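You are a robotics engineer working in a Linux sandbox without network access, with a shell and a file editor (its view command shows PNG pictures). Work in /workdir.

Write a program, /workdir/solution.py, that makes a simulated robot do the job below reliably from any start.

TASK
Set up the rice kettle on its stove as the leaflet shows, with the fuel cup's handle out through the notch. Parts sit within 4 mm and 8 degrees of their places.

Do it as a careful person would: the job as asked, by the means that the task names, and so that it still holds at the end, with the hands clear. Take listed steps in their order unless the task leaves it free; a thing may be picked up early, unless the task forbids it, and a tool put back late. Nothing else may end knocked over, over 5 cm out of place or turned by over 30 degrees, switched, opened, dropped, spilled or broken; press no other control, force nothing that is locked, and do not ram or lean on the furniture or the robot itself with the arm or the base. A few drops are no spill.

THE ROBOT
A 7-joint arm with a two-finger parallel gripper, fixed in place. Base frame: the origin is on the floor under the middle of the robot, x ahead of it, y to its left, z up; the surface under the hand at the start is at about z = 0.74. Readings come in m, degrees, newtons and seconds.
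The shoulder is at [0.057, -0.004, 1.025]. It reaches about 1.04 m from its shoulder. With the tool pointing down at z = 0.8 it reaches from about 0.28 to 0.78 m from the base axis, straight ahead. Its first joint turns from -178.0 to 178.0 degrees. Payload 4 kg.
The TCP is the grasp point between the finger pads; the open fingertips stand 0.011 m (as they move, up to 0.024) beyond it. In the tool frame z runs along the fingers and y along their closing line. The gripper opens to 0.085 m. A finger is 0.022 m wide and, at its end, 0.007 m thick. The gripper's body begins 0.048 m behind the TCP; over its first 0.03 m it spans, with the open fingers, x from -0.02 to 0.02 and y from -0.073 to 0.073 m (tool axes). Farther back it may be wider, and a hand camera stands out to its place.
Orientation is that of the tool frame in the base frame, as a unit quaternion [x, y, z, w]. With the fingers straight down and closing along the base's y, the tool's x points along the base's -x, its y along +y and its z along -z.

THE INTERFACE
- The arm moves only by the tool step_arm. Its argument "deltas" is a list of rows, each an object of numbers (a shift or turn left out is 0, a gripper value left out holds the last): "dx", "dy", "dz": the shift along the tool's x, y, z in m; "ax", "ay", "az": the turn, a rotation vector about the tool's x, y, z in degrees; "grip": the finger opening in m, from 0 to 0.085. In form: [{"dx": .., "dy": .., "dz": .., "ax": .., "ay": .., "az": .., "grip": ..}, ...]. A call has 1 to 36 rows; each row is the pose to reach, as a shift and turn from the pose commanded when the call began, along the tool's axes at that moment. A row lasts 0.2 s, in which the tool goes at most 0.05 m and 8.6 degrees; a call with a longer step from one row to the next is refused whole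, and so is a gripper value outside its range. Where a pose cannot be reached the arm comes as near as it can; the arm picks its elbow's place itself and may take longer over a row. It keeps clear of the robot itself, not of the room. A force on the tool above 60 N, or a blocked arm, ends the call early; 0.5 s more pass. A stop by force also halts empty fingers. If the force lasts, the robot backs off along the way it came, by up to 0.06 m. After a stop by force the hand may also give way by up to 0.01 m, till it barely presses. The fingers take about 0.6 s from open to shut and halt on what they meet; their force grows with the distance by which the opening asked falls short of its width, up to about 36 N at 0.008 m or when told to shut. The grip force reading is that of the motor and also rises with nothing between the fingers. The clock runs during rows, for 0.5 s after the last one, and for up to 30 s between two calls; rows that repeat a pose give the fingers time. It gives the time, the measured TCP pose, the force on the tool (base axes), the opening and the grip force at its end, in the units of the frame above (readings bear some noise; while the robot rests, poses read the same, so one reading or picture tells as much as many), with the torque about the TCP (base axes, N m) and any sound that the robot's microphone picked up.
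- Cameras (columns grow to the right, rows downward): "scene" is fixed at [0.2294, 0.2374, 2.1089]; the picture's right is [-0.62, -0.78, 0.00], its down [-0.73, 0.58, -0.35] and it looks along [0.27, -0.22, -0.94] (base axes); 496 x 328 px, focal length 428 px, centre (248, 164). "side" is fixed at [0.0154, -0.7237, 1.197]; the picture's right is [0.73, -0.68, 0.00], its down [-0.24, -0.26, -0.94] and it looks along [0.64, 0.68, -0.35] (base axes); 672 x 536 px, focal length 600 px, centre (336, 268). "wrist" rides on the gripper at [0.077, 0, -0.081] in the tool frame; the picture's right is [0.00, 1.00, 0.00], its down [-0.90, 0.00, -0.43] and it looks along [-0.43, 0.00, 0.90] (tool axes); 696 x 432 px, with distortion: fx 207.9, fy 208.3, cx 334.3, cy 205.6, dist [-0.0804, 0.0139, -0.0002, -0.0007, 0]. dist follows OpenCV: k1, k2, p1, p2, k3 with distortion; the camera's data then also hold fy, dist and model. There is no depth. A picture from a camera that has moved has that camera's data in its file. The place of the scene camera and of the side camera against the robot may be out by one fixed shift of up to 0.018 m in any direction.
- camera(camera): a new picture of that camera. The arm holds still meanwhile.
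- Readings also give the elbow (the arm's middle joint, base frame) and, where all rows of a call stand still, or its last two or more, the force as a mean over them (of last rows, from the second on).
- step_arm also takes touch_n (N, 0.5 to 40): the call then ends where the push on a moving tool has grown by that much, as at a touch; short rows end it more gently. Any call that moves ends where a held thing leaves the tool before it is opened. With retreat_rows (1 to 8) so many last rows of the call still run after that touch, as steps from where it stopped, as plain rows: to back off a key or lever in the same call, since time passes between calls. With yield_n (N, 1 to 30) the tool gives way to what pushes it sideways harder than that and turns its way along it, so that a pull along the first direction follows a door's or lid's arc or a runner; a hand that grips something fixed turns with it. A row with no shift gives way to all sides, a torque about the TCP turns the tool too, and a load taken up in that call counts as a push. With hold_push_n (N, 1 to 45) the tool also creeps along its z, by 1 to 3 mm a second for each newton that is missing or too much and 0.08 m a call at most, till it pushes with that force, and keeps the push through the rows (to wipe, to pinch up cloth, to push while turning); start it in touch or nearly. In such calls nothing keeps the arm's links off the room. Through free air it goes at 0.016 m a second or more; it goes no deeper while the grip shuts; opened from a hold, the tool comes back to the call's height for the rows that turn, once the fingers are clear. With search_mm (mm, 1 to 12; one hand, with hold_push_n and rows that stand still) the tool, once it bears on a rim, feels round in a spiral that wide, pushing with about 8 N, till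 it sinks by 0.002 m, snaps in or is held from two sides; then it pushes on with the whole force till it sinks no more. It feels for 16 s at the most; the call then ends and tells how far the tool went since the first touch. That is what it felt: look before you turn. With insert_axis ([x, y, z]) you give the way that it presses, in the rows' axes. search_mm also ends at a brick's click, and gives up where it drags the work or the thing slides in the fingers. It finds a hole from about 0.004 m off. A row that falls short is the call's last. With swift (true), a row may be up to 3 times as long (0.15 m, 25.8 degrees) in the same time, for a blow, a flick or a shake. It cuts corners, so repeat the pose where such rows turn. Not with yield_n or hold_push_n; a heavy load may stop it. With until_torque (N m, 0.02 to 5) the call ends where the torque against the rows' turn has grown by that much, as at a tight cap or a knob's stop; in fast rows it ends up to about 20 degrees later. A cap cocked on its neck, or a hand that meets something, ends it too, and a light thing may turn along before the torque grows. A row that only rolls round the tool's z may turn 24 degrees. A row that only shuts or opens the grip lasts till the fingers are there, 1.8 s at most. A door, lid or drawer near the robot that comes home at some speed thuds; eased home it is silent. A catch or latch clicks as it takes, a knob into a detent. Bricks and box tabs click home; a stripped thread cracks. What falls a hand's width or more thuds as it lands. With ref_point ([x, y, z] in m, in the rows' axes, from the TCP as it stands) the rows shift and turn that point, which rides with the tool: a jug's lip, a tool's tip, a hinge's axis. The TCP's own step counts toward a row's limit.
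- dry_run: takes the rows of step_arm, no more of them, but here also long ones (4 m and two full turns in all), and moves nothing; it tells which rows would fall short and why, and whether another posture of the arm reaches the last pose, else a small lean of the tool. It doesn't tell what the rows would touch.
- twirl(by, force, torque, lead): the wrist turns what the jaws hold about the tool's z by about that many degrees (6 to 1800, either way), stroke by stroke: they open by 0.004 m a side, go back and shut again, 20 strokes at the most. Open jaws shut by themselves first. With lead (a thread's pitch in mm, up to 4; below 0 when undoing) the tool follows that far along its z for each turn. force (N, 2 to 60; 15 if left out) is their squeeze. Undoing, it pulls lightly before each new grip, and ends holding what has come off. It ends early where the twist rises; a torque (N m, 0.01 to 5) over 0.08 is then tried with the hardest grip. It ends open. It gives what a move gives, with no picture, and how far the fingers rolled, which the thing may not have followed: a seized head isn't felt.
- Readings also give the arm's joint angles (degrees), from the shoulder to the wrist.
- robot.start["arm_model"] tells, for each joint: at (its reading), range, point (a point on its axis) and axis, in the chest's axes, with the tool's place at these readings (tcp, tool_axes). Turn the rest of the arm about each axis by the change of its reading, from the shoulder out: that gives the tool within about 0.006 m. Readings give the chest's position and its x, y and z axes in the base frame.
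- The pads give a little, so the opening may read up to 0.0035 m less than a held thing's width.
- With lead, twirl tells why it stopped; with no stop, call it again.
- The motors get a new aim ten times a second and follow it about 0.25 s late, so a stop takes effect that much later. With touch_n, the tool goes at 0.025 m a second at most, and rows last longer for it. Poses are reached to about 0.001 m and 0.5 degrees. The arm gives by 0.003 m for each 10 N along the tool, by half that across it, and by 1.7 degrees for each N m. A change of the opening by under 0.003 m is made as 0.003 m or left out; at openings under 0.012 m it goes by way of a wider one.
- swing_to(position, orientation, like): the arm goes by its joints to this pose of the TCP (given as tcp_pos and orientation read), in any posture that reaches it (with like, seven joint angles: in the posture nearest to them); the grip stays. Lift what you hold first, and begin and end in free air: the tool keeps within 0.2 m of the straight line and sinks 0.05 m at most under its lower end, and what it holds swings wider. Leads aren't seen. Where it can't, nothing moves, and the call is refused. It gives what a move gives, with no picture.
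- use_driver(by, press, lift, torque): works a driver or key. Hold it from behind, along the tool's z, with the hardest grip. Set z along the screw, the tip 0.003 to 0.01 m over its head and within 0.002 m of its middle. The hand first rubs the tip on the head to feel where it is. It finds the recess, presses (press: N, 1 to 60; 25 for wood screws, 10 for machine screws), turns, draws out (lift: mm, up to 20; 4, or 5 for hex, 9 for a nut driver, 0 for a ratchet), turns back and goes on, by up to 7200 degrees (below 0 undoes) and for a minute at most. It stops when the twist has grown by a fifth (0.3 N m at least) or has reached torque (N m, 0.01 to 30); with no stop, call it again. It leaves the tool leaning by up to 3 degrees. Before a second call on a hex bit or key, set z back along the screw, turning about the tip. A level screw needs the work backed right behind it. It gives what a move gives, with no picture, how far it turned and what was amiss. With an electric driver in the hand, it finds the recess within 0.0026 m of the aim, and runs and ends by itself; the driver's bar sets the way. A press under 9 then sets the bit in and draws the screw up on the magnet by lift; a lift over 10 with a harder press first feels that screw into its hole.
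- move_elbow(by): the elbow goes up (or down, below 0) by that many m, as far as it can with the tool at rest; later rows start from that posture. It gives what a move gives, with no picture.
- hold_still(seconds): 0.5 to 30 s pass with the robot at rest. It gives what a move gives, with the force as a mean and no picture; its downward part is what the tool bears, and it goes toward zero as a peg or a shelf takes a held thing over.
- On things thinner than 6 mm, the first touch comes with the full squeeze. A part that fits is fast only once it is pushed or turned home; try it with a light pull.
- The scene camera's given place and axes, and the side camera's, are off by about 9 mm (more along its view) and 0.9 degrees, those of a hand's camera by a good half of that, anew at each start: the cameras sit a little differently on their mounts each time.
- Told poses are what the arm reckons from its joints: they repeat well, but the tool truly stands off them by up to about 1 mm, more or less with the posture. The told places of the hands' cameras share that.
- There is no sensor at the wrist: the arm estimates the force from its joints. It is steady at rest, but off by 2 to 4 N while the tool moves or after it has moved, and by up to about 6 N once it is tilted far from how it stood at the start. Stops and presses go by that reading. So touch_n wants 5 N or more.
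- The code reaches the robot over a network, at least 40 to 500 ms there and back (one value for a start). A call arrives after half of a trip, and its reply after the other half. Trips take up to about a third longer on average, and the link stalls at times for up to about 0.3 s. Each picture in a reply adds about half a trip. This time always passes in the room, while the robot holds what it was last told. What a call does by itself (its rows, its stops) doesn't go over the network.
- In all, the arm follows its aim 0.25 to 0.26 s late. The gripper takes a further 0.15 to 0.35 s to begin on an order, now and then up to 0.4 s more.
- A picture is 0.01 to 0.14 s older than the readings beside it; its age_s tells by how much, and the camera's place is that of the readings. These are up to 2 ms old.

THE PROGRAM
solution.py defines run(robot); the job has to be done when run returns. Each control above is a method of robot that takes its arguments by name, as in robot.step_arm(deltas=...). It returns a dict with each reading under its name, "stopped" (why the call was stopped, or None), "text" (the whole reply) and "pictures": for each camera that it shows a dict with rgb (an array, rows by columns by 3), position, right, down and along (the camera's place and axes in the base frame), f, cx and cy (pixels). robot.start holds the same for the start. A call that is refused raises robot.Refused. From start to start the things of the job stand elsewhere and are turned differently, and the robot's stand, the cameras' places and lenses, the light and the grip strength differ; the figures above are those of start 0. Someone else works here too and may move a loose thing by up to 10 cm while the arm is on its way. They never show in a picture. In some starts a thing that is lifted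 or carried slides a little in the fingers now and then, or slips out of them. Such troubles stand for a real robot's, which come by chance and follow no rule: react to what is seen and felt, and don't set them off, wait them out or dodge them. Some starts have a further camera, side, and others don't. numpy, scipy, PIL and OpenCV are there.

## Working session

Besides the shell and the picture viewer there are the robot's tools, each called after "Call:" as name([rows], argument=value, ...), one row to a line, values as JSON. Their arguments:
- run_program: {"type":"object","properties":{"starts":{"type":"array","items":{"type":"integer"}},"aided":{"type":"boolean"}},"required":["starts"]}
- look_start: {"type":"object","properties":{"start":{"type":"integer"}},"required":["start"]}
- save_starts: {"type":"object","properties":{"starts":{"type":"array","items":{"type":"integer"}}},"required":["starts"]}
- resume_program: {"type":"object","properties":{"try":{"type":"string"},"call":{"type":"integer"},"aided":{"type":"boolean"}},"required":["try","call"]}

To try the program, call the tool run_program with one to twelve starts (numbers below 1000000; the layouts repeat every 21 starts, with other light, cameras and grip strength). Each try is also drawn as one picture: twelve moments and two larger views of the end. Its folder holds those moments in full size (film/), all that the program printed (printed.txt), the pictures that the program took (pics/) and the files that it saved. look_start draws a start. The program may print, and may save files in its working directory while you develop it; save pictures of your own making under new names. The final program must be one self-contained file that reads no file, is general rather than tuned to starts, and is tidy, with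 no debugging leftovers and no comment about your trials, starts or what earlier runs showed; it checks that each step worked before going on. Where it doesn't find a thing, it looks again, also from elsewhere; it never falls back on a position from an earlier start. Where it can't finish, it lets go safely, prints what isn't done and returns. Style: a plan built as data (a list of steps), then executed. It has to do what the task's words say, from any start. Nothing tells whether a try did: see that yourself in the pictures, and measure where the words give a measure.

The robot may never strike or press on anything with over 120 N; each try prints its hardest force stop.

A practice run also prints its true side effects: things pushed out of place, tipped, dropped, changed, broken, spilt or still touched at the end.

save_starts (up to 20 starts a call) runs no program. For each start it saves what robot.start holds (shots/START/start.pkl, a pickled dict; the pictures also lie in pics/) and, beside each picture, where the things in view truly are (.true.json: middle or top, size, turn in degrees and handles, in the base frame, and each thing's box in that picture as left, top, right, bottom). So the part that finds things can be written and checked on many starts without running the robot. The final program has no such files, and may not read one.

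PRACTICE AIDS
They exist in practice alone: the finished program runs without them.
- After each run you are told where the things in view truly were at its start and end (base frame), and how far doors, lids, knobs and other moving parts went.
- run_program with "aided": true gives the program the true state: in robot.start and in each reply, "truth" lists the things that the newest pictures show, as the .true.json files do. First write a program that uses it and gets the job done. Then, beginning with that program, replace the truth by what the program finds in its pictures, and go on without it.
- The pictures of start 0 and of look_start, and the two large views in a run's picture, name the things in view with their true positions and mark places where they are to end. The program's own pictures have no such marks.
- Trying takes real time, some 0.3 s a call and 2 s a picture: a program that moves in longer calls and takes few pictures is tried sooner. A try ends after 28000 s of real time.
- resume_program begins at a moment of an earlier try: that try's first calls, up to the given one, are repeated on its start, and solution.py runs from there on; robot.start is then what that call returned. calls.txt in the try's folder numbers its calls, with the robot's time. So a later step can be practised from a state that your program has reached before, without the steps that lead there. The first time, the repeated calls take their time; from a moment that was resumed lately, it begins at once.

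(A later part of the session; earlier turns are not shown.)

```bash
cd /workdir/dev && cat p4_arm.py
```

```text
# ------------------------------------------------------------------------------------------ the arm

BASE_AXIS = np.array([0.06, 0.0, 0.0])
SHOULDER = np.array([0.06, 0.0, 1.025])
WRIST = np.array([0.0, 0.0, -0.31])  # the wrist's centre in the tool frame
NEAREST, FARTHEST = 0.265, 0.722     # of the wrist from the shoulder
FINGERS_DOWN = np.diag([-1.0, 1.0, -1.0])


class Setback(Exception):
    """A step did not go as planned."""


def hand_pose(p, yaw, lean=(0.0, 0.0, 0.0)):
    """Fingers down and the camera looking along `yaw`, then leaned by a level rotation vector."""
    return Pose(p, rot(lean) @ rot(yaw * UP) @ FINGERS_DOWN)


def yaw_and_lean(hand):
    axis = np.cross(-UP, hand.R[:, 2])
    lean = axis / max(norm(axis), 1e-9) * np.degrees(np.arctan2(norm(axis), -hand.R[2, 2]))
    return Pose(R=rot(-lean) @ hand.R @ FINGERS_DOWN).yaw, lean


def azimuth(p):
    return bearing(p - BASE_AXIS)


def roll(hand):
    """About the angle at which the last joint stands for this pose; its range ends near 180 either way."""
    return wrap(yaw_and_lean(hand)[0] - azimuth(hand(WRIST)) - 180)


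def in_reach(hand):
    return NEAREST <= norm(hand(WRIST) - SHOULDER) <= FARTHEST


def into_reach(hand):
    """The pose, shifted level toward or away from the base until the arm reaches it."""
    wrist = hand(WRIST) - SHOULDER
    level = norm(wrist[:2])
    wanted = np.clip(level, NEAREST, np.sqrt(FARTHEST ** 2 - wrist[2] ** 2))
    return hand + heading(bearing(wrist)) * (wanted - level)


def at_height(pose, z):
    return pose + (z - pose.p[2]) * UP


def between(start, goal, count):
    """Evenly spaced poses on the short way from start to goal, the goal last."""
    turn = rotvec(goal.R @ start.R.T)
    return [Pose(start.p + share * (goal.p - start.p), rot(share * turn) @ start.R)
            for share in np.arange(1, count + 1) / count]


def separation(first, second):
    """The distance and the angle between two poses."""
    return norm(first.p - second.p), norm(rotvec(first.R.T @ second.R))


class Arm:
    def __init__(self, robot):
        self.robot, self.state, self.mount = robot, robot.start, Pose()
        self.aim = self.pose  # an estimate of the commanded pose, from which rows are counted

    @property
    def pose(self):
        return Pose(self.state["tcp_pos"], Rotation.from_quat(self.state["orientation"]).as_matrix())

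    @property
    def opening(self):
        return self.state["width"]

    @property
    def flipped(self):
        """Whether the shoulder or the wrist is turned about, so that a joint is near the end of its range."""
        joints = self.state["joint angles"]
        return abs(joints[0] - azimuth(self.pose(WRIST))) > 90 or abs(wrap(joints[6] - roll(self.pose))) > 100

    def call(self, control, **arguments):
        try:
            return getattr(self.robot, control)(**arguments)
        except self.robot.Refused as refusal:
            raise Setback(f"the robot refused a call ({refusal})") from refusal

    def look(self):
        return View(self.call("camera", camera="wrist")["pictures"]["wrist"], self.pose, self.opening, self.mount)

    def path(self, start, goal, pace=0.04, turn=8.0):
        """Eased poses from start to goal that turn the way the last joint's range allows."""
        (yaw0, lean0), (yaw1, lean1) = yaw_and_lean(start), yaw_and_lean(goal)
        now = self.state["joint angles"][6]
        swing = roll(goal) - now - wrap(roll(start) - now) + azimuth(goal(WRIST)) - azimuth(start(WRIST))
        swing += wrap(yaw1 - yaw0 - swing)
        count = 3 + int(max(norm(goal.p - start.p) / pace, (abs(swing) + norm(lean1 - lean0)) / turn))
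        shares = np.cumsum([min(1.0, 0.4 * (row + 1), 0.4 * (count - row)) for row in range(count)])
        return [hand_pose(start.p + share * (goal.p - start.p), yaw0 + share * swing, lean0 + share * (lean1 - lean0))
                for share in shares / shares[-1]]

    def follow(self, poses, opening=None, **options):
        """Runs through the poses; False where the arm was stopped on the way."""
        steps = [self.aim]
        for pose in poses:
            shift, turn = separation(steps[-1], pose)
            steps += between(steps[-1], pose, 1 + int(max(shift / 0.046, turn / 8.2)))
        for first in range(1, len(steps), 35):
            batch, rows, start = steps[first:first + 35], [], self.aim
            for step in (start.inverse @ pose for pose in batch):
                row = dict(zip(("dx", "dy", "dz", "ax", "ay", "az"), map(float, np.r_[step.p, rotvec(step.R)])))
                rows.append(row if opening is None else {**row, "grip": float(opening)})
            self.state = self.call("step_arm", deltas=rows + rows[-1:], **options)
            self.aim = self.pose if self.state["stopped"] else batch[-1]
            if self.state["stopped"]:
                return False
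        fine = separation(self.aim, self.pose)[0] < 0.002 and separation(steps[0], self.pose)[0] < 0.03
        self.aim = between(self.aim, self.pose, 2)[0] if fine else self.pose
        return True

    def move(self, poses, opening=None):
        if not self.follow(poses, opening):
            raise Setback(f"the arm was stopped: {self.state['stopped']}")
        shift, turn = separation(self.pose, poses[-1])
        if shift > 0.005 or turn > 2.5:
            raise Setback("the arm did not reach its pose")

    def feel_toward(self, goal, pace, force):
        """Goes straight for the goal until the tool meets something; True if it did."""
        return not self.follow(between(self.aim, goal, 1 + int(norm(goal.p - self.aim.p) / pace)), touch_n=force)

    def grip(self, opening):
        self.state = self.call("step_arm", deltas=[{"grip": float(np.clip(opening, 0.0, 0.085))}])

    def raise_elbow(self):
        if abs(self.state["joint angles"][2]) > 20:
            self.state = self.call("move_elbow", by=0.4)
            self.aim = self.pose

    def swing(self, hand):
        """Goes by the joints to the pose, in the posture with the elbow up and the shoulder and wrist straight."""
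        orientation = Rotation.from_matrix(hand.R).as_quat().tolist()
        posture = [float(azimuth(hand(WRIST))), 20.0, 0.0, 80.0, 0.0, 80.0, float(roll(hand))]
        self.state = self.call("swing_to", position=hand.p.tolist(), orientation=orientation, like=posture)
        self.aim = self.pose


# ------------------------------------------------------------------------------------------ grips

@dataclass
class Grip:
    """A way to take a part, in the part's frame."""
    hand: Pose
    width: float
    opening: float
    back: np.ndarray  # from there to where the fingers are clear of the part
    canted: bool = False


@dataclass
class Pinch:
    """A place to grip a part, in the part's frame."""
    point: np.ndarray  # between the fingertips
    yaw: float
    width: float
    room: float = 0.022   # by how much the jaws open beyond the width
    floor: float = 0.003  # no corner of a finger goes lower

    def grip(self, part, lean=0.0, cant=0.0, room=None):
        """The grip with the hand leaned about the closing line and canted about the line across it."""
        opening = self.width + (room or self.room)
        R = hand_pose(self.point, self.yaw).R @ rot((0, lean, 0)) @ rot((cant, 0, 0))
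        corner = 0.011 * abs(R[2, 0]) + (opening / 2 + 0.007) * abs(R[2, 1])
        tips = np.r_[self.point[:2], max(self.point[2], self.floor + corner)] + R[:, 2] * [1, 1, 0] * 0.006
        back = (part.height - self.point[2] + 0.012) * UP
        return Grip(Pose(tips - R[:, 2] * fingertip(self.width), R), self.width, opening, back, bool(cant))


def round_pinches(radius, z, width, angles=range(0, 360, 15), sides=(90, -90), **more):
    return [Pinch(radius * heading(angle) + z * UP, angle + side, width, **more) for angle in angles for side in sides]


# Grips with which a part can be set in its place.
PINCHES = {
    STOVE: round_pinches(0.0535, 0.05, 0.008, np.arange(45, 316, 22.5)),  # on the 16 flats of its wall
    CUP: [Pinch(np.array([0.0775, 0, 0.009]), 0, 0.014)],
    FUEL: round_pinches(0, 0.0225, 0.036, sides=[0]),
    RING: round_pinches(0.0528, 0.005, 0.017),
    KETTLE: round_pinches(0.044, 0.044, 0.005, floor=0.036),
    STEAMER: round_pinches(0, 0.012, 0.016, sides=[0], floor=0.006),
    LID: round_pinches(0, 0.022, 0.048, (90, 270), [0], floor=0.021),
}

# Further grips that only serve to shift a part on the table.
SHIFTING_PINCHES = {
    CUP: [Pinch(np.array([0.0775, 0, 0.009]), 180, 0.014)]
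    + round_pinches(0, 0.006, 0.048, [a + b for a in (0, 180) for b in range(-45, 46, 15)], [0], room=0.018),
    FUEL: round_pinches(0, 0.008, 0.036, sides=[0]),
    LID: round_pinches(0.018, 0.022, 0.012, (0, 180), room=0.012, floor=0.0205),
}


@lru_cache(maxsize=None)
def shifting_grips(part):
    """(handicap, grip) pairs that lift an upright part; the lid can also be straddled with a canted hand."""
    leans = [0, 10, -10, 17, -17, 24, -24, 30, -30, 36, -36]
    cants = [0, 8, -8, 16, -16, 22, -22] if part is LID else [0]
    return [(abs(lean) / 10 + abs(cant) / 3, pinch.grip(part, lean, cant))
            for lean, cant, pinch in product(leans, cants, SHIFTING_PINCHES.get(part, []) + PINCHES[part])
            if not (cant and pinch.width > 0.02)]


LEANS = range(-40, 51)  # about the closing line, at which the hand still clears the table


def resting_attitude(grasp):
    """How a fuel block with this pose in the hand is best set down: on its foot, else its side, else its top."""
    leans = np.array(sorted(LEANS, key=abs))
    attitudes = FINGERS_DOWN @ rot(leans[:, None] * [0, 1, 0]) @ grasp.R
    tilts = np.degrees(np.arccos(np.clip(attitudes[:, 2, 2], -1, 1)))
    return attitudes[np.argmin(tilts / 90 + np.abs(wrap(tilts, 90)) / 12 + np.abs(leans) / 200)]


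def righting_grips(pose):
    """(handicap, grip) pairs for the fuel block at any pose; the nearer upright one can set it down, the better."""
    axis, options = pose.R[:, 2], []
    across = [heading(yaw) - (heading(yaw) @ axis) * axis for yaw in range(0, 360, 15)]
    lines = [(line / norm(line), 0.036) for line in across if norm(line) > 0.95] + [(axis, 0.03), (-axis, 0.03)]
    for (closing, width), lean in product(lines, LEANS[::10]):
        if abs(closing[2]) > 0.27:
            continue
        back = (UP - closing[2] * closing) / np.sqrt(1 - closing[2] ** 2)
        R = np.c_[np.cross(back, closing), closing, -back] @ rot((0, lean, 0))
        rest = Pose(R=resting_attitude(Pose(R=R.T @ pose.R)))
        for high, aside, room in product((0.0, 0.006, 0.0125), (0.0, 0.008, -0.008), (0.022, 0.008)):
            tips = pose(FUEL_MIDDLE + high * np.sign(axis[2]) * UP * (width > 0.03)) + R @ (aside, 0, 0.005)
            hand = pose.inverse @ Pose(tips - R[:, 2] * fingertip(width), R)
            if rest(hand(hand_points(width)))[:, 2].min() > rest(FUEL.skin)[:, 2].min() + 0.0025:
                handicap = rest.tilt / 15 + abs(lean) / 30 + 60 * (high + abs(aside)) + 30 * (0.022 - room)
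                options.append((handicap, Grip(hand, width, width + room, 0.04 * back @ pose.R)))
    return options


@lru_cache(maxsize=None)
def hand_skin(millimetres):
    return np.vstack([box.skin(0.012) for box in finger_boxes(millimetres / 1000) + WRIST_BOXES])


def hand_points(opening):
    return hand_skin(round(opening * 1000))


def headroom(points, scene, margin):
    """How far the points have to be raised to pass over all the parts of the scene."""
    rise = [TABLE_Z + margin - points[:, 2].min()]
    for part, pose in scene.items():
        skin = pose(part.skin)
        low, high = skin.min(0), skin.max(0)
        over = norm(points[:, :2] - (low + high)[:2] / 2) < norm(skin[:, :2] - (low + high)[:2] / 2).max() + margin
        if over.any():
            rise.append(high[2] + margin - points[over, 2].min())
    return max(rise)
```

```bash
cd /workdir/dev && sed -n 1,330p p5_job.py
```

```text
# ------------------------------------------------------------------------------------------ the job

@dataclass
class Step:
    """Set `part` on `base`."""
    part: Part
    base: Part
    level: float  # of its foot above the slab's foot
    hover: float  # how far above that it is lined up
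    play: float   # how far it may be set off the base's axis, toward the slab's

    @property
    def rise(self):
        """The way above the seat that the hand has to go straight up and down."""
        return max(self.hover + 0.01, 0.04)


PLAN = [
    Step(STOVE, SLAB, level=0.012, hover=0.02, play=0.0),
    Step(CUP, STOVE, level=0.02, hover=0.085, play=0.0005),
    Step(FUEL, CUP, level=0.028, hover=0.028, play=0.001),
    Step(RING, STOVE, level=0.084, hover=0.021, play=0.0),
    Step(KETTLE, RING, level=0.072, hover=0.043, play=0.002),
    Step(STEAMER, KETTLE, level=0.106, hover=0.051, play=0.0006),
    Step(LID, KETTLE, level=0.138, hover=0.019, play=0.0006),
]

# The leaning leaflet and the goods behind it, in the frame of the leaflet's lower edge.
BACKDROP = [Box((-0.3, -0.4 * z), (-0.22, 0.22), (0, z + 0.04)) for z in np.arange(0, 0.25, 0.04)]
BACKDROP += [Box((-0.3, -0.07), (-0.8, 0.8), (0, 0.22))]

SURVEY = [(0.5, -0.36), (0.5, -0.1), (0.52, 0.16), (0.48, 0.44)]
SURVEY_Z = 1.06
LOOK_HEIGHT = 0.07
CARRY_HEIGHT = 0.025
MOST_ACTIONS = 70
MOST_REPEATS = 5  # of one and the same setback


@dataclass
class Held:
    part: Part
    pose: Pose  # in the tool frame
    width: float


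class Job:
    def __init__(self, robot):
        self.arm = Arm(robot)
        self.scene = {}      # the pose of each part that has been found and is not in the hand
        self.stack = []      # the parts that have been seen in their places
        self.doubt = False   # whether something may have changed on the slab since it was last inspected
        self.fallen = None   # a part that has slipped, and may lie any way
        self.leaflet = None
        self.held = None

    # -------------------------------------------------------------------------------------- looking

    def detect(self, views, part):
        """The best sighting of an upright part on the table, or None."""
        others, best = without(self.scene, part), (0.0, None)
        for view in views:
            for place in likely_places(view, part, TABLE_Z):
                if self.is_open_table(place, part.radius, others):
                    seen = find_near(view, part, Pose(place), others, 0.005)
                    seen.quality *= colour_match(view, part, seen.pose, others)
                    rank = seen.quality * min(seen.shown, 0.5) / (0.3 + norm(place - view.camera.p))
                    if seen.sure and rank > best[0]:
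                        best = rank, seen
        return best[1]

    def follow_moved(self, view):
        """Follows the loose parts that the picture shows to have been moved; True if there are any."""
        in_hand = {self.held.part: view.hand @ self.held.pose} if self.held else {}
        moved = False
        for part, pose in without(self.scene, self.fallen).items():
            if self.piled(part) or pose.tilt > 1 or norm(pose.p - view.camera.p) > 0.45:
                continue
            scene = {**self.scene, **in_hand}
            there = judge([view], part, best_overlay([view], part, [pose], grid(0.004, 0.001), scene), scene)
            found = self.detect([view], part) if there.shown > 0.25 and there.quality < 0.22 else None
            if found and found.quality > 0.45 and 0.004 < norm(found.pose.p - pose.p) < 0.12:
                self.scene[part], moved = found.pose, True
        return moved

    def look(self):
        view = self.arm.look()
        self.follow_moved(view)
        return view

    def is_open_table(self, place, radius, scene):
        apart = all(norm((pose.p - place)[:2]) > 0.75 * (part.radius + radius) for part, pose in scene.items())
        return apart and self.backdrop_gap(place[None]) > 0.5 * radius

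    def backdrop_gap(self, points):
        if self.leaflet is None:
            return 1.0
        local = self.leaflet.inverse(points)
        return min(box.distance(local).min() for box in BACKDROP)

    def survey(self, shift=0.0):
        """Pictures of the whole table from above."""
        hand = self.arm.pose
        stops = SURVEY if hand.p[1] < 0 else SURVEY[::-1]
        yaw = 90 if (roll(hand) < 0) != bool(shift) else 270
        views = []
        for x, y in stops:
            self.travel(into_reach(hand_pose((x + shift, y + shift, SURVEY_Z), yaw)), 0.085)
            views.append(self.arm.look())
        return views

    def take_stock(self):
        """Finds the leaflet and the slab, calibrates the camera on the slab, and finds the other parts."""
        for shift in (0.0, 0.06, -0.06):
            views = self.survey(shift)
            clearness, self.leaflet = max((find_leaflet(view) for view in views), key=lambda found: found[0])
            slab = self.detect(views, SLAB) if clearness > 0.15 else None
            if slab and self.calibrate_on(slab.pose):
                for part in PARTS[1:]:
                    self.note(part, self.detect(views, part))
                self.stack = [SLAB]
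                return
        raise Setback("the leaflet or the slab was not found")

    def calibrate_on(self, slab):
        views, out = [], azimuth(slab.p)
        stances = [(-120, 0.0, 0.17, 0), (-40, 0.1, 0.2, 12), (40, -0.1, 0.2, 20), (120, 0.0, 0.17, 0)]
        for turn, aside, height, lean in stances[::1 if roll(self.arm.pose) < 0 else -1]:
            place = slab.p + aside * heading(out + 90) - 0.003 * lean * heading(out) + height * UP
            self.travel(into_reach(hand_pose(place, out + 180 + turn, lean * heading(out - 90))))
            views.append(self.arm.look())
        seen = calibrate(views, self.arm.mount, slab)
        self.scene[SLAB] = seen.pose
        return seen.quality > 0.6 and all(judge([view], SLAB, seen.pose, {}).sure for view in views)

    def note(self, part, sighting):
        if sighting:
            self.scene[part] = sighting.pose
        else:
            self.scene.pop(part, None)

    def search(self, part):
        """Looks the table over, from other places each time, until the part is found."""
        for shift in (0.0, 0.06, -0.06):
            views = self.survey(shift)
            self.scene = {other: pose for other, pose in without(self.scene, part).items() if self.piled(other)}
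            for other in PARTS:
                if other not in self.scene:
                    self.note(other, self.detect(views, other))
            if part in self.scene:
                return
        raise Setback(f"the {part.name} was not found")

    def piled(self, part):
        """Whether the part lies on the slab, in its place or not."""
        return part in self.scene and norm((self.scene[part].p - self.scene[SLAB].p)[:2]) < 0.03

    def look_down_on(self, place, top):
        """A picture with the camera straight over the place."""
        out = azimuth(place)
        hand = into_reach(hand_pose(np.r_[(place - 0.06 * heading(out))[:2], top + 0.09], out + 180))
        self.travel(into_reach(hand + max(0.0, headroom(hand(self.body(0.085)), self.scene, 0.015)) * UP), 0.085)
        return self.look()

    def look_across(self, place, top, offsets):
        """Pictures from points on a line across the place, the first on the side where the hand is."""
        aside = heading(azimuth(place) + 90)
        aside *= np.copysign(1, aside @ (self.arm.pose.p - place))
        return [self.look_down_on(place + offset * aside, top) for offset in offsets]

    def locate(self, part):
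        """Measures a loose part from above, following it if it has been moved."""
        for _ in range(5):
            if part not in self.scene:
                self.search(part)
            before = self.scene[part]
            view = self.look_down_on(before.p, before.p[2] + part.height)
            seen = find_near(view, part, before, self.scene)
            self.note(part, seen if seen.sure and seen.quality > 0.45 else self.detect([view], part))
            if part in self.scene and norm((self.scene[part].p - before.p)[:2]) < 0.015:
                return
        raise Setback(f"the {part.name} could not be measured")

    def trace(self, part):
        """Finds a part that has fallen, on the table or on other parts."""
        for _ in range(4):
            before, others = self.scene[part], without(self.scene, part)
            near = [pose.p[2] + other.height for other, pose in others.items() if norm((pose.p - before.p)[:2]) < 0.08]
            top = max(near + [TABLE_Z + part.height]) + 0.01
            views = self.look_across(before.p, top, (0.08, 0.0, -0.15))
            pose = self.sight_tumbled(views, before.p, top) if part is FUEL else self.sight_fallen(views, part)
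            if pose is None:
                try:
                    self.search(part)
                finally:
                    self.scene.setdefault(part, before)
                continue
            self.scene[part] = pose
            if norm((pose.p - before.p)[:2]) < 0.04:
                return
        raise Setback(f"the fallen {part.name} could not be measured")

    def sight_fallen(self, views, part):
        """A fallen part counts as leaning or as lying on others only where that fits clearly better."""
        others, flat = without(self.scene, part), self.detect(views, part)
        options = [(judge(views, part, flat.pose, others), 0.07)] if flat else []
        options += [(seen, 0.0) for seen in find_fallen(views, part, self.scene[part].p, others)]
        rated = [(seen.quality * colour_match(views[1], part, seen.pose, others) + bonus, seen.pose)
                 for seen, bonus in options if seen.sure]
        quality, pose = max(rated, key=lambda option: option[0], default=(0.0, None))
        return pose if quality > 0.42 else None

    def sight_tumbled(self, views, around, top):
        others, heights = without(self.scene, FUEL), np.arange(TABLE_Z + 0.015, top + 0.01, 0.005)
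        middle = bluest(views, around * [1, 1, 0] + grid(0.14, 0.005, heights), others)
        if middle is not None and self.backdrop_gap(middle[None]) > 0.005:
            return find_tumbled(views, middle, others)

    def refresh(self, view, part):
        """Measures a loose part afresh; False if it is not where it was."""
        guess = best_overlay([view], part, [self.scene[part]], grid(0.003, 0.001), self.scene)
        seen = fit([view], part, guess, self.scene, UNMOVED, Pose(guess.p))
        if seen.sure:
            self.scene[part] = seen.pose
        return seen.sure

    def refresh_stack(self, views, further):
        """Measures the stack afresh as one body, with `further` hiding some of it; False if it is not where it was."""
        group, scene = {part: self.scene[part] for part in self.stack}, {**self.scene, **further}
        if sum(view.sees(pose(part.points), scene, part).sum() for view in views for part, pose in group.items()) < 30:
            return True
        shifts = grid(0.004, 0.001)
        scores = sum(overlay(view, part, pose, shifts, scene) for view in views for part, pose in group.items())
        group = {part: pose + shifts[scores.argmax()] for part, pose in group.items()}
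        group = fit_group(views, group, scene, UNMOVED, group[SLAB])
        matches = [(pose, view.match(part, pose, {**scene, **group}, 1.5))
                   for view in views for part, pose in group.items()]
        if sum(match.support(pose) for pose, match in matches) < 0.3 * sum(len(match.points) for _, match in matches):
            return False
        self.move_pile(group[SLAB] @ self.scene[SLAB].inverse)
        return True

    def move_pile(self, motion):
        self.scene.update({part: motion @ pose for part, pose in self.scene.items() if self.piled(part)})

    def trace_stack(self):
        """Finds the stack again by its highest part, after it has been pushed aside."""
        part = max(self.stack, key=lambda part: self.scene[part].p[2] + part.height)
        before = self.scene[part]
        for aside in (0.0, 0.08, -0.08):
            view = self.look_down_on(before.p + (0, aside, 0), before.p[2] + part.height + 0.06)
            for place in likely_places(view, part, before.p[2]):
                seen = find_near(view, part, Pose(place, before.R), {}, 0.005)
                if seen.sure and norm(place - before.p) < 0.13:
                    turn = wrap(seen.pose.yaw - before.yaw, part.period) if part.period else 0.0
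                    return self.move_pile(Pose.upright(seen.pose.p, turn) @ Pose(-before.p))
        raise Setback("the stack was not found")

    def measure_held(self, view):
        """Measures the part in the hand, unless the fingers hide nearly all of it."""
        held = self.held
        seen = find_in_hand(view, held.part, view.hand @ held.pose)
        if seen.quality < 0.32:
            raise Setback(f"the {held.part.name} is not seen in the hand")
        if seen.sure and (seen.shown > 0.3 or not held.part.period):
            held.pose = view.hand.inverse @ seen.pose
        return seen

    def inspect(self):
        """Measures the parts on the slab from two places; up to the first that is out of place they are the stack."""
        place = self.scene[SLAB].p
        top = max(pose.p[2] + part.height for part, pose in self.scene.items() if self.piled(part))
        views = self.look_across(place, top, (0.08, 0.0))
        if not self.refresh_stack(views, {}):
            return self.trace_stack()
        pile = [step for step in PLAN if self.piled(step.part)]
        for step in pile:
            part, known = step.part, judge(views, step.part, self.scene[step.part], self.scene)
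            seated = Pose.upright(np.r_[known.pose.p[:2], self.scene[SLAB].p[2] + step.level], known.pose.yaw)
            seen = find_seated(views, part, seated, self.scene)
            new = step is pile[-1] and part not in self.stack
            if seen.sure and (new or seen.shown > 0.3) and seen.quality > known.quality + (-0.05 if new else 0.05):
                self.scene[part] = seen.pose
            elif new and not known.sure:
                self.fallen = part
                raise Setback(f"the {part.name} is not where it was left")
        self.stack, self.doubt = [SLAB] + [step.part for step in takewhile(self.sits, PLAN)], False

    def sits(self, step):
        part = step.part
        if not self.piled(part):
            return False
        pose, goal = self.scene[part], self.goal(step)
        middle = pose(part.height / 2 * UP)
        off = max(norm((middle - self.scene[base].p)[:2]) for base in (step.base, SLAB))
        turn = wrap(pose.yaw - goal.yaw, part.period) if part.period else 0.0
        return off < 0.003 and abs(pose.p[2] - goal.p[2]) < 0.0025 and pose.tilt < 3 and abs(turn) < 5

    # -------------------------------------------------------------------------------------- moving

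    def body(self, opening=None):
        """Points on the hand and on what it holds, in the tool frame."""
        points = hand_points(max(self.arm.opening, opening or 0.0))
        return np.vstack([points, self.held.pose(self.held.part.skin)]) if self.held else points

    def safe_height(self, hand, body):
        """The least height of the hand at which it passes over everything; a held part is kept low."""
        points = hand(body)
        if self.held:
            return hand.p[2] + headroom(points, self.scene, CARRY_HEIGHT)
        return hand.p[2] + max(headroom(points, self.scene, 0.015), TABLE_Z + 0.11 - points[:, 2].min())

    def mend_posture(self):
        arm = self.arm
        if arm.flipped:
            out = azimuth(arm.aim.p)
            hand = hand_pose(BASE_AXIS + 0.42 * heading(out) + (SURVEY_Z + 0.04) * UP, out + 180)
            arm.follow([into_reach(at_height(arm.aim, hand.p[2]))])
            arm.follow(arm.path(arm.aim, hand))
            arm.raise_elbow()
            arm.swing(hand)

    def travel(self, goal, opening=None):
        """Goes up, across and down to the goal, over the parts and clear of the leaflet."""
        arm, body, start = self.arm, self.body(opening), self.arm.aim
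        pacing = dict(pace=0.03, turn=7.0) if self.held else {}
        poses = [start] + arm.path(start, goal, **pacing)
        needs = np.array([self.safe_height(pose, body) for pose in poses])
        needs[[0, -1]] = np.maximum(needs[[0, -1]], [start.p[2], goal.p[2]])
        rows = np.arange(len(poses))
```

```bash
cd /workdir/dev && sed -n 330,640p p5_job.py
```

```text
        rows = np.arange(len(poses))
        heights = (needs - 0.02 * np.maximum(np.abs(rows[:, None] - rows) - 1, 0)).max(1)
        poses = [into_reach(at_height(pose, z)) for pose, z in zip(poses, heights)]
        for row in rows[1:-1]:
            for _ in range(min(row, len(poses) - 1 - row, 8)):
                if self.backdrop_gap(poses[row](body)) > 0.01:
                    break
                poses[row] += (-0.01, 0, 0)
        if heights[0] > start.p[2] + 0.002:
            poses[:1] = arm.path(start, poses[0], **pacing)
        self.follow(poses, opening)
        if not self.held:
            arm.raise_elbow()
        if norm(poses[-1].p - goal.p) > 0.001:
            self.go(goal, **pacing)

    def go(self, goal, opening=None, **pacing):
        self.follow(self.arm.path(self.arm.aim, goal, **pacing), opening)

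    def follow(self, poses, opening):
        try:
            self.arm.move(poses, opening)
        finally:
            self.check_hold()

    def check_hold(self):
        held = self.held
        if held and self.arm.opening < held.width - 0.003:
            self.scene[held.part], self.fallen, self.held = self.arm.pose @ held.pose, held.part, None
            self.doubt |= norm((self.scene[held.part].p - self.scene[SLAB].p)[:2]) < 0.16
            raise Setback(f"the {held.part.name} slipped out of the fingers")

    # -------------------------------------------------------------------------------------- planning

    def goal(self, step):
        slab, base = self.scene[SLAB].p, self.scene[step.base].p
        off = (base - slab) * [1, 1, 0]
        place = slab + off * max(0.0, 1 - step.play / (norm(off) + 1e-9)) + step.level * UP
        return Pose.upright(place, self.leaflet.yaw if step.part is STOVE else self.scene[STOVE].yaw)

    def seatings(self, step):
        """The poses that look the same as the goal; tipped toward the robot if the arm does not reach them level."""
        part, goal = step.part, self.goal(step)
        hands = [pinch.grip(part).hand for pinch in PINCHES[part]]
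        for tip in (0.0, 2.5, 5.0):
            attitude = rot(tip * heading(azimuth(goal.p) - 90)) @ goal.R
            place = goal.p + part.radius * np.sin(np.radians(tip)) * UP
            poses = [Pose(place, attitude @ rot(turn * UP)) for turn in np.arange(0, 360, part.period or 15)]
            if any(in_reach(pose @ hand + step.rise * UP) for pose, hand in product(poses, hands)):
                break
        return poses

    def cost(self, hand, opening, scene, rise, margin=0.003):
        """How awkward a pose of the hand is; infinite where it cannot be taken."""
        outward, sideways = np.abs(hand.R[:, 2] @ rot(azimuth(hand(WRIST)) * UP))[:2]
        within_joints = abs(roll(hand)) < 158 - 50 * sideways and outward < 0.62
        if not (within_joints and in_reach(hand) and in_reach(hand + rise * UP)):
            return np.inf
        points = hand(hand_points(opening))
        gap = min(clearance(points, scene), self.backdrop_gap(points))
        if gap < margin or points[:, 2].min() < TABLE_Z + 0.001:
            return np.inf
        stretch = norm(hand(WRIST) - SHOULDER)
        return (max(0.0, 0.025 - gap) * 200 + max(0.0, abs(roll(hand)) - 130) / 10
                + max(0.0, stretch - 0.66) * 20 + max(0.0, 0.32 + 0.2 * sideways - stretch) * 20)

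    def plan_direct(self, step, pose):
        """The handiest grip that takes the part at `pose` and also sets it in its place, with its seating; or None."""
        part, best = step.part, (np.inf, None)
        loose = without(self.scene, part, *self.stack)
        goals = self.seatings(step)
        for pinch in PINCHES[part]:
            grip = pinch.grip(part)
            hand = grip.hand
            taking = self.cost(pose @ hand, grip.opening, without(self.scene, part), LOOK_HEIGHT)
            if taking >= best[0]:
                continue
            for goal in sorted(goals, key=lambda g: abs(roll(g @ hand) - roll(pose @ hand))):
                cost = taking + abs(roll(goal @ hand) - roll(pose @ hand)) / 120
                if cost < best[0]:
                    cost += self.cost(goal @ hand, pinch.width + 0.01, loose, step.rise)
                    best = min(best, (cost, (grip, goal)), key=lambda option: option[0])
        return best[1]

    def handiest(self, part, pose, options):
        """Of (handicap, grip) pairs, the grip that takes the part at `pose` most easily, or None."""
        others, best = without(self.scene, part), (np.inf, None)
        for handicap, grip in sorted(options, key=lambda option: option[0]):
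            cost, hand = handicap, pose @ grip.hand
            for opening in (grip.opening, grip.width):
                if cost < best[0]:
                    cost = max(cost, handicap + self.cost(hand, opening, others, LOOK_HEIGHT, margin=-0.001))
            if cost < best[0] and part.distance(grip.hand(hand_points(grip.opening))).min() > 0.0005:
                best = cost, grip
        return best[1]

    def plan_shift(self, part):
        """The handiest grip, upright or leaning, that lifts the part where it is."""
        if part is self.fallen:
            options = righting_grips(self.scene[part])
        elif self.piled(part):
            options = [(abs(lean) / 5, pinch.grip(part, lean, room=0.012))
                       for lean, pinch in product((0, 10, -10), PINCHES[part])]
        else:
            options = shifting_grips(part)
        grip = self.handiest(part, self.scene[part], options)
        if grip is None:
            raise Setback(f"no grip reaches the {part.name}")
        return grip

    def free_spots(self, part, pose):
        """Clear poses on the table within easy reach for a part that is held at `pose`, the handiest first."""
        attitude = resting_attitude(self.held.pose) if part is self.fallen else rot(pose.yaw * UP)
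        turns = range(-180, 180, 30) if part is self.fallen else (0, 45, -45, 90, -90) if part.period else (0,)
        nearest = 0.45 if part is self.fallen else 0.36
        level, spots = on_table(part, Pose(R=attitude)).p[2], []
        for shift, turn in product(grid(0.36, 0.03), turns):
            spot = Pose(np.r_[(pose.p + shift)[:2], level], rot(turn * UP) @ attitude)
            if not (nearest < norm((spot.p - BASE_AXIS)[:2]) < 0.64 and spot.p[0] > 0.4 and abs(spot.p[1]) < 0.48):
                continue
            gap = clearance(spot(part.skin[::3]), self.scene)
            if gap > 0.025:
                way = np.vstack([Pose(p, spot.R)(part.skin[::3]) for p in np.linspace(pose.p, spot.p, 8)[2:]])
                effort = norm(shift) + 3 * headroom(way, self.scene, 0.008) + separation(pose, spot)[1] / 2000
                spots.append((effort + 3 * max(0.0, 0.06 - gap), spot))
        return [spot for _, spot in sorted(spots, key=lambda option: option[0])]

    # -------------------------------------------------------------------------------------- handling

    def reach_for(self, part, grip):
        """Brings the open fingers round the part."""
        arm = self.arm
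        self.travel(self.scene[part] @ grip.hand + LOOK_HEIGHT * UP, grip.opening)
        view = arm.look()
        if self.follow_moved(view) or not self.refresh(view, part):
            raise Setback(f"the {part.name} or a part near it has been moved")
        hand = self.scene[part] @ grip.hand
        self.go(self.scene[part] @ (grip.hand + grip.back), pace=0.02)
        if arm.feel_toward(hand, 0.005, 8.0) and arm.pose.p[2] > hand.p[2] + 0.003:
            raise Setback(f"the fingers met something on the way to the {part.name}")

    def pick(self, part, grip):
        """Takes the part and lifts it a little."""
        arm = self.arm
        self.reach_for(part, grip)
        arm.grip(0.0)
        if abs(arm.opening - grip.width) > 0.004:
            arm.grip(grip.opening)
            raise Setback(f"the fingers did not close on the {part.name}")
        self.held = Held(part, arm.pose.inverse @ self.scene.pop(part), min(arm.opening, grip.width))
        self.go(arm.aim + CARRY_HEIGHT * UP, pace=0.008)
        self.measure_held(self.look())

    def drag(self, step, grip):
        """Slides a part that is too far off for a square grip nearer, with the open fingers astride it."""
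        part = step.part
        pose, others = self.scene[part], without(self.scene, part)
        ways = [length * heading(azimuth(pose.p) + 180 + turn)
                for length, turn in product(np.arange(0.03, 0.2, 0.02), (0, 20, -20))]
        ways = [way for way in ways
                if all(clearance((pose + share * way)(part.skin), others) > 0.008 for share in (0.3, 0.6, 1.0))]
        if not ways:
            raise Setback(f"there is no room to slide the {part.name}")
        way = next((way for way in ways if self.plan_direct(step, pose + 0.8 * way)), ways[-1])
        self.reach_for(part, grip)
        self.go(self.arm.aim + way, pace=0.008)
        self.scene[part] += way
        self.go(self.arm.aim + -0.04 * self.arm.aim.R[:, 2], pace=0.012)

    def release(self):
        """Opens the jaws a little and draws them straight up."""
        arm, held = self.arm, self.held
        self.scene[held.part], self.held = arm.pose @ held.pose, None
        arm.grip(max(held.width + 0.008, 0.018))
        self.go(into_reach(arm.aim + 0.04 * UP), pace=0.012)
        self.go(into_reach(arm.aim + 0.04 * UP), max(held.width + 0.02, 0.05), pace=0.02)

    def set_down(self, fits=lambda spot: True):
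        """Sets the held part on the nearest free spot of the table that fits."""
        arm, held = self.arm, self.held
        for spot in self.free_spots(held.part, arm.pose @ held.pose):
            hand = spot @ held.pose.inverse
            if self.cost(hand, held.width + 0.02, self.scene, 0.08) < 3 and fits(spot):
                self.travel(hand + CARRY_HEIGHT * UP)
                arm.feel_toward(hand + -0.003 * UP, 0.002, 6.0)
                self.check_hold()
                self.release()
                self.scene[held.part] = spot
                return
        raise Setback(f"there is no room for the {held.part.name}")

    def seat(self, step, seating):
        """Lines the held part up over its place and lowers it until it sits at the right depth."""
        arm, held, part = self.arm, self.held, step.part
        offset = self.goal(step).inverse @ seating

        def placing():
            return self.goal(step) @ offset @ held.pose.inverse

        aside = 0.13 * heading(bearing((arm.pose @ held.pose).p - self.scene[SLAB].p))
        for leeway in (0.0035, 0.0035, 0.0035, 0.01):
            beside = placing() + aside + step.hover * UP
            self.travel(into_reach(at_height(beside, max(beside.p[2], self.safe_height(beside, self.body())))))
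            before = self.measure_held(self.look())
            self.doubt = True
            self.travel(placing() + step.hover * UP)
            view = arm.look()
            seen = fit([view], part, view.hand @ held.pose, {}, IN_HAND / 4)
            if seen.quality < 0.6 * before.quality:
                continue
            held.pose = view.hand.inverse @ seen.pose
            if not self.refresh_stack([view], {part: seen.pose}):
                raise Setback("the stack is not where it was")
            hand = placing()
            self.go(hand + (step.hover - 0.005) * UP, pace=0.004, turn=3.0)
            if not arm.feel_toward(hand + 0.009 * UP, 0.004, 7.0):
                arm.feel_toward(hand + -0.001 * UP, 0.0015, 7.0)
            self.check_hold()
            if arm.pose.p[2] < hand.p[2] + leeway:
                return
            self.go(hand + step.hover * UP, pace=0.01)
        raise Setback(f"the {part.name} did not sink into its place")

    def recover(self, part):
        """Finds a fallen part.  The fuel block is brought to the table and turned until it stands on its foot."""
        def helps(spot):
            grip = spot.tilt > 45 and self.handiest(part, spot, righting_grips(spot))
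            return spot.tilt < 45 or grip and Pose(R=resting_attitude(grip.hand.inverse)).tilt < spot.tilt - 45

        self.trace(part)
        if part is FUEL and (self.scene[part].tilt > 1 or self.scene[part].p[2] > TABLE_Z + 0.001):
            self.pick(part, self.plan_shift(part))
            self.set_down(helps)
        else:
            self.fallen = None

    def advance(self, step):
        """Takes the next action that brings the step's part toward its place."""
        part = step.part
        strays = [later.part for later in PLAN if self.piled(later.part) and later.part not in self.stack]
        if strays:
            self.doubt = True
            self.pick(strays[-1], self.plan_shift(strays[-1]))
            return self.set_down()
        self.locate(part)
        plan = self.plan_direct(step, self.scene[part])
        if plan is None:
            grip = self.plan_shift(part)
            if grip.canted:
                return self.drag(step, grip)
            self.pick(part, grip)
            return self.set_down(lambda spot: self.plan_direct(step, spot))
        grip, seating = plan
        self.pick(part, grip)
        self.seat(step, seating)
        self.release()

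    def remaining(self, plan):
        return [step for step in plan if step.part not in self.stack]

    def carry_out(self, plan):
        """Works through the plan; after a setback it goes on from what it then sees."""
        setbacks = Counter()
        for _ in range(MOST_ACTIONS):
            if not (self.remaining(plan) or self.doubt) or MOST_REPEATS in setbacks.values():
                return
            try:
                if self.held:
                    self.set_down()
                self.mend_posture()
                if not self.stack:
                    self.take_stock()
                elif self.fallen:
                    self.recover(self.fallen)
                elif self.doubt:
                    self.inspect()
                else:
                    self.advance(self.remaining(plan)[0])
            except Setback as setback:
                print(f"Setback: {setback}.")
                setbacks[str(setback)] += 1

    def withdraw(self):
        """Puts down what is still in the hand and takes the hand up, clear of everything."""
        arm = self.arm
        with suppress(Setback):
            if self.held:
                self.set_down()
        with suppress(Setback):
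            if self.held:
                arm.feel_toward(at_height(arm.aim, TABLE_Z), 0.004, 6.0)
                self.release()
        with suppress(Setback):
            self.go(into_reach(at_height(arm.aim, max(arm.aim.p[2], SURVEY_Z))))


def run(robot):
    job = Job(robot)
    try:
        job.carry_out(PLAN)
    finally:
        job.withdraw()
    undone = [step.part.name for step in job.remaining(PLAN)]
    if undone or job.doubt:
        print("Not finished. Not in place:", ", ".join(undone) or "none known, but the last check failed")
    else:
        print("The rice kettle is set up.")
```

```bash
cd /workdir/my && cat e23.py; echo ------; cat e27.py; echo -----; cat both.sh; echo ----; cat e11.py; cat /workdir/dev/ed.py; cat /workdir/dev/dbg.py
```

```text
from ov import *
import time
F=sorted(glob.glob('/workdir/runs/052_start3020/pics/*_wrist.png'))
mount=Pose()
def V(i,o=0.085):
    v=pview(F[i],o); v.mount=mount; return v
def setup():
    slab=calibrate([V(i) for i in (5,6,7,8)],mount,Pose((0.502,0.103,TABLE_Z)))
    sc={SLAB:slab}
    c=np.array([0.503,0.105,0]); vs=[V(38),V(39)]
    sc[STOVE]=Pose.upright(c+(TABLE_Z+.012)*UP,-181); sc[CUP]=Pose.upright(c+(TABLE_Z+.02)*UP,-180); sc[FUEL]=Pose(c+(TABLE_Z+.028)*UP); sc[RING]=Pose(c+(TABLE_Z+.084)*UP)
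    for p in (RING,STOVE): sc[p]=fit(vs,p,sc[p],sc,AT_REST/3).pose
    sc[LID]=Pose.upright((0.625,-0.077,TABLE_Z),-57); sc[STEAMER]=Pose((0.667,-0.228,TABLE_Z))
    return sc
if __name__=='__main__':
    sc=setup(); print(mount.p,rotvec(mount.R),{p.name:q.p.round(4) for p,q in sc.items()})
    for idx,around in (((44,45,46),(0.49,0.06,0.855)),((47,48,49),(0.503,0.13,0.83))):
        vs=[V(i) for i in idx]; t=time.time()
        for seen in find_fallen(vs,KETTLE,np.array(around),sc):
            print(seen.pose.p.round(3),round(seen.pose.tilt,1),round(seen.quality,2),round(seen.shown,2),round(colour_match(vs[1],KETTLE,seen.pose,sc),2),round(clearance(seen.pose(KETTLE.skin),sc),4))
        print(time.time()-t)
        for foot in np.arange(TABLE_Z,0.86,0.008): print(round(foot,3),[(p[:2].round(3).tolist(),round(sum(overlay(v,KETTLE,Pose(p),grid(.002,.002),sc) for v in vs).max())) for p in likely_places(vs[1],KETTLE,foot,3)])
        break
------
from lib import *
import sys,time
D=pickle.load(open('falls.pkl','rb')); k0=int(sys.argv[1]); bad=0; t0=time.time(); n_=0
if len(sys.argv)>2: exec(open(sys.argv[2]).read())
for k,(n,i,name,t,ls) in enumerate(D):
    if k%2!=k0: continue
    j=job_of(ls[2]); part=BY[name]; vs=[mkview(l,j.arm.mount) for l in ls]; n_+=1
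    pose=j.sight_fallen(vs,part)
    if pose is None: print(k,n,name,t['tilt'],'NONE'); bad+=1; continue
    mid=pose((0.035 if part is CUP else 0,0,part.height/2)); e=(mid-t['centre'])*1e3
    q=judge(vs,part,pose,without(j.scene,part)).quality
    if norm(e)>3.5 or abs(pose.tilt-t['tilt'])>4 or q<0.5: print(k,n,name,t['tilt'],round(pose.tilt),e.round(1),round(q,2),flush=True); bad+=norm(e)>5 or abs(pose.tilt-t['tilt'])>6
if k0==0:
    import e23
    sc=e23.setup(); j=job_of(D[0][4][0]); j.scene={**sc,KETTLE:Pose((0.49,0.06,0.855))}; j.leaflet=None
    import importlib
    sc={BY[p.name]:Pose(q.p,q.R) for p,q in j.scene.items()}; j.scene=sc
    vs=[]
    for i in (44,45,46):
        v=e23.V(i); v.__class__=View; vs.append(v)
    pose=j.sight_fallen(vs,KETTLE); print('3020',pose and (pose(0.036*UP).round(4),round(pose.tilt)),'truth 0.484 -0.005 0.785')
print('bad',bad,'of',n_,round((time.time()-t0)/n_,1),'s each')
-----
export OMP_NUM_THREADS=1 OPENBLAS_NUM_THREADS=1; f=$1; shift; (timeout 570 python3 $f 0 "$@" > a.txt 2>&1 &  timeout 570 python3 $f 1 "$@" > b.txt 2>&1; wait); cat a.txt b.txt
----
from e8 import *
def layout2(rng):
    ly=rng.uniform(-.14,.17); yaw=rng.uniform(-4,4); sx=rng.uniform(.41,.75); lx=max(rng.uniform(.91,.96),sx+.265)
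    F=Pose.upright((lx,ly,TABLE_Z),yaw); leaf=F@Pose.upright((-0.093,0,0),180)
    sc={SLAB:Pose.upright((sx,ly+rng.uniform(-.09,.09),TABLE_Z))}
    for p in (STOVE,CUP,RING,KETTLE,STEAMER,LID,FUEL):
        sg=1 if p in (STOVE,CUP,RING) else -1
        for _ in range(3000):
            q=Pose.upright(F((rng.uniform(-.63,-.17),sg*rng.uniform(-.08,.5),0)),rng.uniform(0,360))
            c=q(p.skin).mean(0)
            if norm(c[:2])<.895 and norm(c[:2])>.33 and c[0]>.32 and clearance(q(p.skin),sc)>0.028: break
        sc[p]=q
    # someone moves one part by 5 to 10 cm, to anywhere that it does not overlap
    p=PLAN[rng.integers(7)].part
    for _ in range(100):
        q=sc[p]+rng.uniform(.05,.1)*heading(rng.uniform(0,360))
        if clearance(q(p.skin),without(sc,p))>0.005 and leaf.inverse(q(p.skin))[:,0].min()>0.01: sc[p]=q; break
    return leaf,sc,p
if __name__=='__main__':
    a,b=int(sys.argv[1]),int(sys.argv[2]); bad=0
    for s in range(a,b):
        leaf,sc,mv=layout2(np.random.default_rng(s)); e,j=sim(leaf,sc)
        if e:
            bad+=1; p=j.remaining(PLAN)[0].part
            print(s,e,'| slab',sc[SLAB].p[:2].round(2),round(norm((sc[SLAB].p-BASE_AXIS)[:2]),3),p.name,'moved' if mv is p else '',sc[p].p[:2].round(2),round(norm((sc[p].p-BASE_AXIS)[:2]),3),'gap',round(clearance(sc[p](p.skin),without(sc,p)),3),'leafgap',round(j.backdrop_gap(sc[p](p.skin)),3),j.acts[-2:],flush=True)
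    print('bad',bad,'of',b-a)
def sub(f,a,b,new):
    s=open(f).read(); i=s.index(a); j=s.index(b,i) if b else len(s)
    open(f,'w').write(s[:i]+new+s[j:])
def rep(f,a,b):
    s=open(f).read(); assert s.count(a)==1,(s.count(a),a); open(f,'w').write(s.replace(a,b))


# ======== development wrapper ========
import pickle, traceback, time as _time
_NAMES={'slab':SLAB,'stove':STOVE,'cup':CUP,'block':FUEL,'ring':RING,'kettle':KETTLE,'insert':STEAMER,'lid':LID}
_S=dict(log=[],job=None,ctx=[],n=0,t=0.0,truth={},calls=[])
def _tp(truth):
    out={}
    for t in truth or []:
        p=_NAMES.get(t['name'].split()[-1])
        if p is None: continue
        c=np.array(t['centre']); c[2]=t['foot_top_z'][0]; yaw=t['yaw']-90
        if p is CUP: c=c-0.035*heading(yaw)
        out[p]=Pose.upright(c,yaw)
    return out
DROP_ON=('ring','kettle','steamer','lid')
if DROP_ON: MOST_REPEATS=2
def _f(p): return f"[{p.p[0]:.4f} {p.p[1]:.4f} {p.p[2]:.4f} y{p.yaw:.1f} t{p.tilt:.1f}]"
_out=[]
def _say(*a): _out.append(f"{_S['n']:3d} {_S['t']:5.0f}s "+' '.join(str(x) for x in a))
_DROP=dict(on=DROP_ON,rng=None,done=set(),at={})
def _drop(fn,name,kw):
    j=_S['job']
    if not _DROP['on'] or name!='step_arm' or not j or not j.held or not _S['ctx'] or _S['ctx'][-1]!='seat' or 'touch_n' in kw: return
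    part=j.held.part
    if _DROP['rng'] is None:
        _DROP['rng']=np.random.default_rng(int(abs(j.scene[SLAB].p[0])*1e9)%2**31)
        _DROP['on']=_DROP['on'][_DROP['rng'].integers(max(1,len(_DROP['on'])-1)):]
    if part.name in _DROP['done'] or part.name not in _DROP['on']: return
    at=_DROP['at'].setdefault(part.name,_DROP['rng'].uniform(0.02,0.135))
    for i,row in enumerate(kw['deltas']):
        pose=j.arm.aim@Pose.of_step([row.get(k,0) for k in ('dx','dy','dz','ax','ay','az')])@j.held.pose
        if norm((pose.p-j.scene[SLAB].p)[:2])<at:
            _DROP['done'].add(part.name); w=j.arm.opening
            r=fn(deltas=kw['deltas'][:i+1]+[row]+[{**row,'grip':max(w+0.008,0.016)}]*8+[{**row,'grip':0.0}]*5)
            _say('DROP',part.name,_f(pose),round(at,3)); print('drop',part.name,round(at,3)); r['stopped']='dropped'
            return r
class _Rec:
    def __init__(s,r): s._r=r; s.start=r.start; s.Refused=r.Refused; s.last=r.start
    def __getattr__(s,name):
        fn=getattr(s._r,name)
        def call(**kw):
            r=_drop(fn,name,kw) or fn(**kw); _S['n']+=1
            if name=='camera':
                j=_S['job']; pk=lambda p:(p.p,p.R)
                _S['truth']=_tp(r.get('truth'))
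                _S['log'].append(dict(tag='/'.join(_S['ctx']),n=_S['n'],last={k:v for k,v in s.last.items() if k not in('pictures','truth','arm_model')},pic=r['pictures'][kw['camera']],truth=r.get('truth'),
                    mount=pk(j.arm.mount),scene={p.name:pk(q) for p,q in j.scene.items()},stack=[p.name for p in j.stack],held=j.held and (_hp(j).name,pk(_hh(j))),leaflet=j.leaflet and pk(j.leaflet)))
                _say('  pic',len(_S['log'])-1,'/'.join(_S['ctx']))
            elif name!='dry_run':
                s.last=r; _S['t']=r['time']
                _S['calls'].append((_S['n'],name,{k:v for k,v in kw.items() if k!='deltas'},{k:v for k,v in r.items() if k not in('pictures','truth')}))
                extra=[l for l in r['text'].split('\n') if l.split(':')[0] not in ('time','tcp_pos','orientation','wrist_force','ft_torque','width','gripper_force','joint angles','elbow','chest position','chest axes',"joints allow a turn about the tool's z of")]
                if extra and name!='move_elbow' and not extra[0].startswith('mean'): _say('  #',' | '.join(extra)[:150],r['tcp_pos'],r['width'],r['wrist_force'])
            return r
        return call
def _hp(j): return j.held[0] if isinstance(j.held,tuple) else j.held.part
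def _hh(j): return j.held[1] if isinstance(j.held,tuple) else j.held.pose
def _wrap(name,after=None):
    if not hasattr(Job,name): return
    fn=getattr(Job,name)
    def w(self,*a,**k):
        _S['job']=self; x=a[0] if a else None
        pn=getattr(getattr(x,'part',x),'name','')
        before=(dict(self.scene),self.held and _hh(self))
        _S['ctx'].append(name+(':'+pn if pn and not any(pn in c for c in _S['ctx']) else ''))
        try:
            r=fn(self,*a,**k)
            if after: after(self,a,r,before)
            return r
        except Setback as e:
            if not hasattr(e,'said'): e.said=1; _say('SETBACK',name,e)
            raise
        finally: _S['ctx'].pop()
    setattr(Job,name,w)
def _err(part,pose):
    t=_S['truth'].get(part)
    return '' if t is None else f" err {((pose.p-t.p)*1e3).round(1)}"+(f" {wrap(pose.yaw-t.yaw,part.period):.1f}" if part.period else '')
def _stock(j,a,r,b):
    _say('mount',(j.arm.mount.p*1e3).round(2),rotvec(j.arm.mount.R).round(2),'leaflet',_f(j.leaflet))
    for p,q in j.scene.items(): _say('   ',p.name,_f(q))
_wrap('take_stock',_stock); _wrap('search',_stock)
_wrap('locate',lambda j,a,r,b:_say('locate',a[0].name,_f(j.scene[a[0]])+_err(a[0],j.scene[a[0]]),_S.get('q')))
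_wrap('refresh',lambda j,a,r,b:_say('refresh',r,a[1].name,_f(j.scene[a[1]])+_err(a[1],j.scene[a[1]]) if a[1] in j.scene else 'LOST',_S.get('q')))
_wrap('refresh_stack',lambda j,a,r,b:_say('stack',r,((j.scene[SLAB].p-b[0][SLAB].p)*1e3).round(2),_err(j.stack[-1],j.scene[j.stack[-1]])))
def _mh(j,a,r,b):
    d=_hh(j)@b[1].inverse
    _say('held',((_hh(j).p-b[1].p)*1e3).round(1),rotvec(d.R).round(1),f'q{r.quality:.2f}','w',j.arm.opening,_err(_hp(j),r.pose))
_wrap('measure_held',_mh)
_wrap('pick',lambda j,a,r,b:_say('pick',a[0].name,'J',[round(x) for x in j.arm.state['joint angles']],'lean',round(180-j.arm.pose.tilt)))
_wrap('seat',lambda j,a,r,b:_say('seated',a[0].part.name,(((j.arm.pose@_hh(j)).p-j.goal(a[0]).p)*1e3).round(1),j.arm.state['wrist_force']))
def _in(j,a,r,b):
    for s in PLAN:
        if j.piled(s.part) and (s.part not in j.stack or s.part is j.stack[-1]) and s.base in j.scene:
            pose=j.scene[s.part]; g=j.goal(s)
            _say('sits',s.part.name,s.part in j.stack,((pose.p-g.p)*1e3).round(1),'tilt',round(pose.tilt,1),'turn',round(wrap(pose.yaw-g.yaw,s.part.period or 1e-9),1),_S.get(s.part.name),_err(s.part,pose))
    for p in b[0]:
        if p not in j.scene: _say('LOST',p.name,_S.get(p.name))
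_wrap('inspect',_in)
_fa=find_seated
def find_seated(*a):
    r=_fa(*a); _S[a[1].name]=f"q{r.quality:.2f} s{r.shown:.2f}"; return r
_wrap('trace',lambda j,a,r,b:_say('trace',a[0].name,_f(j.scene[a[0]]),'mid',j.scene[a[0]](a[0].height/2*UP).round(4),[(t['centre'],t.get('tilt')) for t in _S['log'][-1]['truth'] or [] if _NAMES.get(t['name'].split()[-1]) is a[0]],_S.get('q')))
for _n in ('recover','survey','calibrate_on','advance','drag','set_down','trace_stack'): _wrap(_n)
_judge=judge
def judge(*a,**k):
    r=_judge(*a,**k); _S['q']=f"q{r.quality:.2f} s{r.shown:.2f}"; return r
_run=run
def run(robot):
    t0=_time.process_time()
    try: _run(_Rec(robot))
    except Exception: _say(traceback.format_exc()); print(traceback.format_exc()[-600:])
    _say('cpu',round(_time.process_time()-t0))
    open('trace.txt','w').write('\n'.join(_out)+'\n')
    pickle.dump(_S['log'],open('log.pkl','wb')); pickle.dump(_S['calls'],open('calls.pkl','wb'))
```

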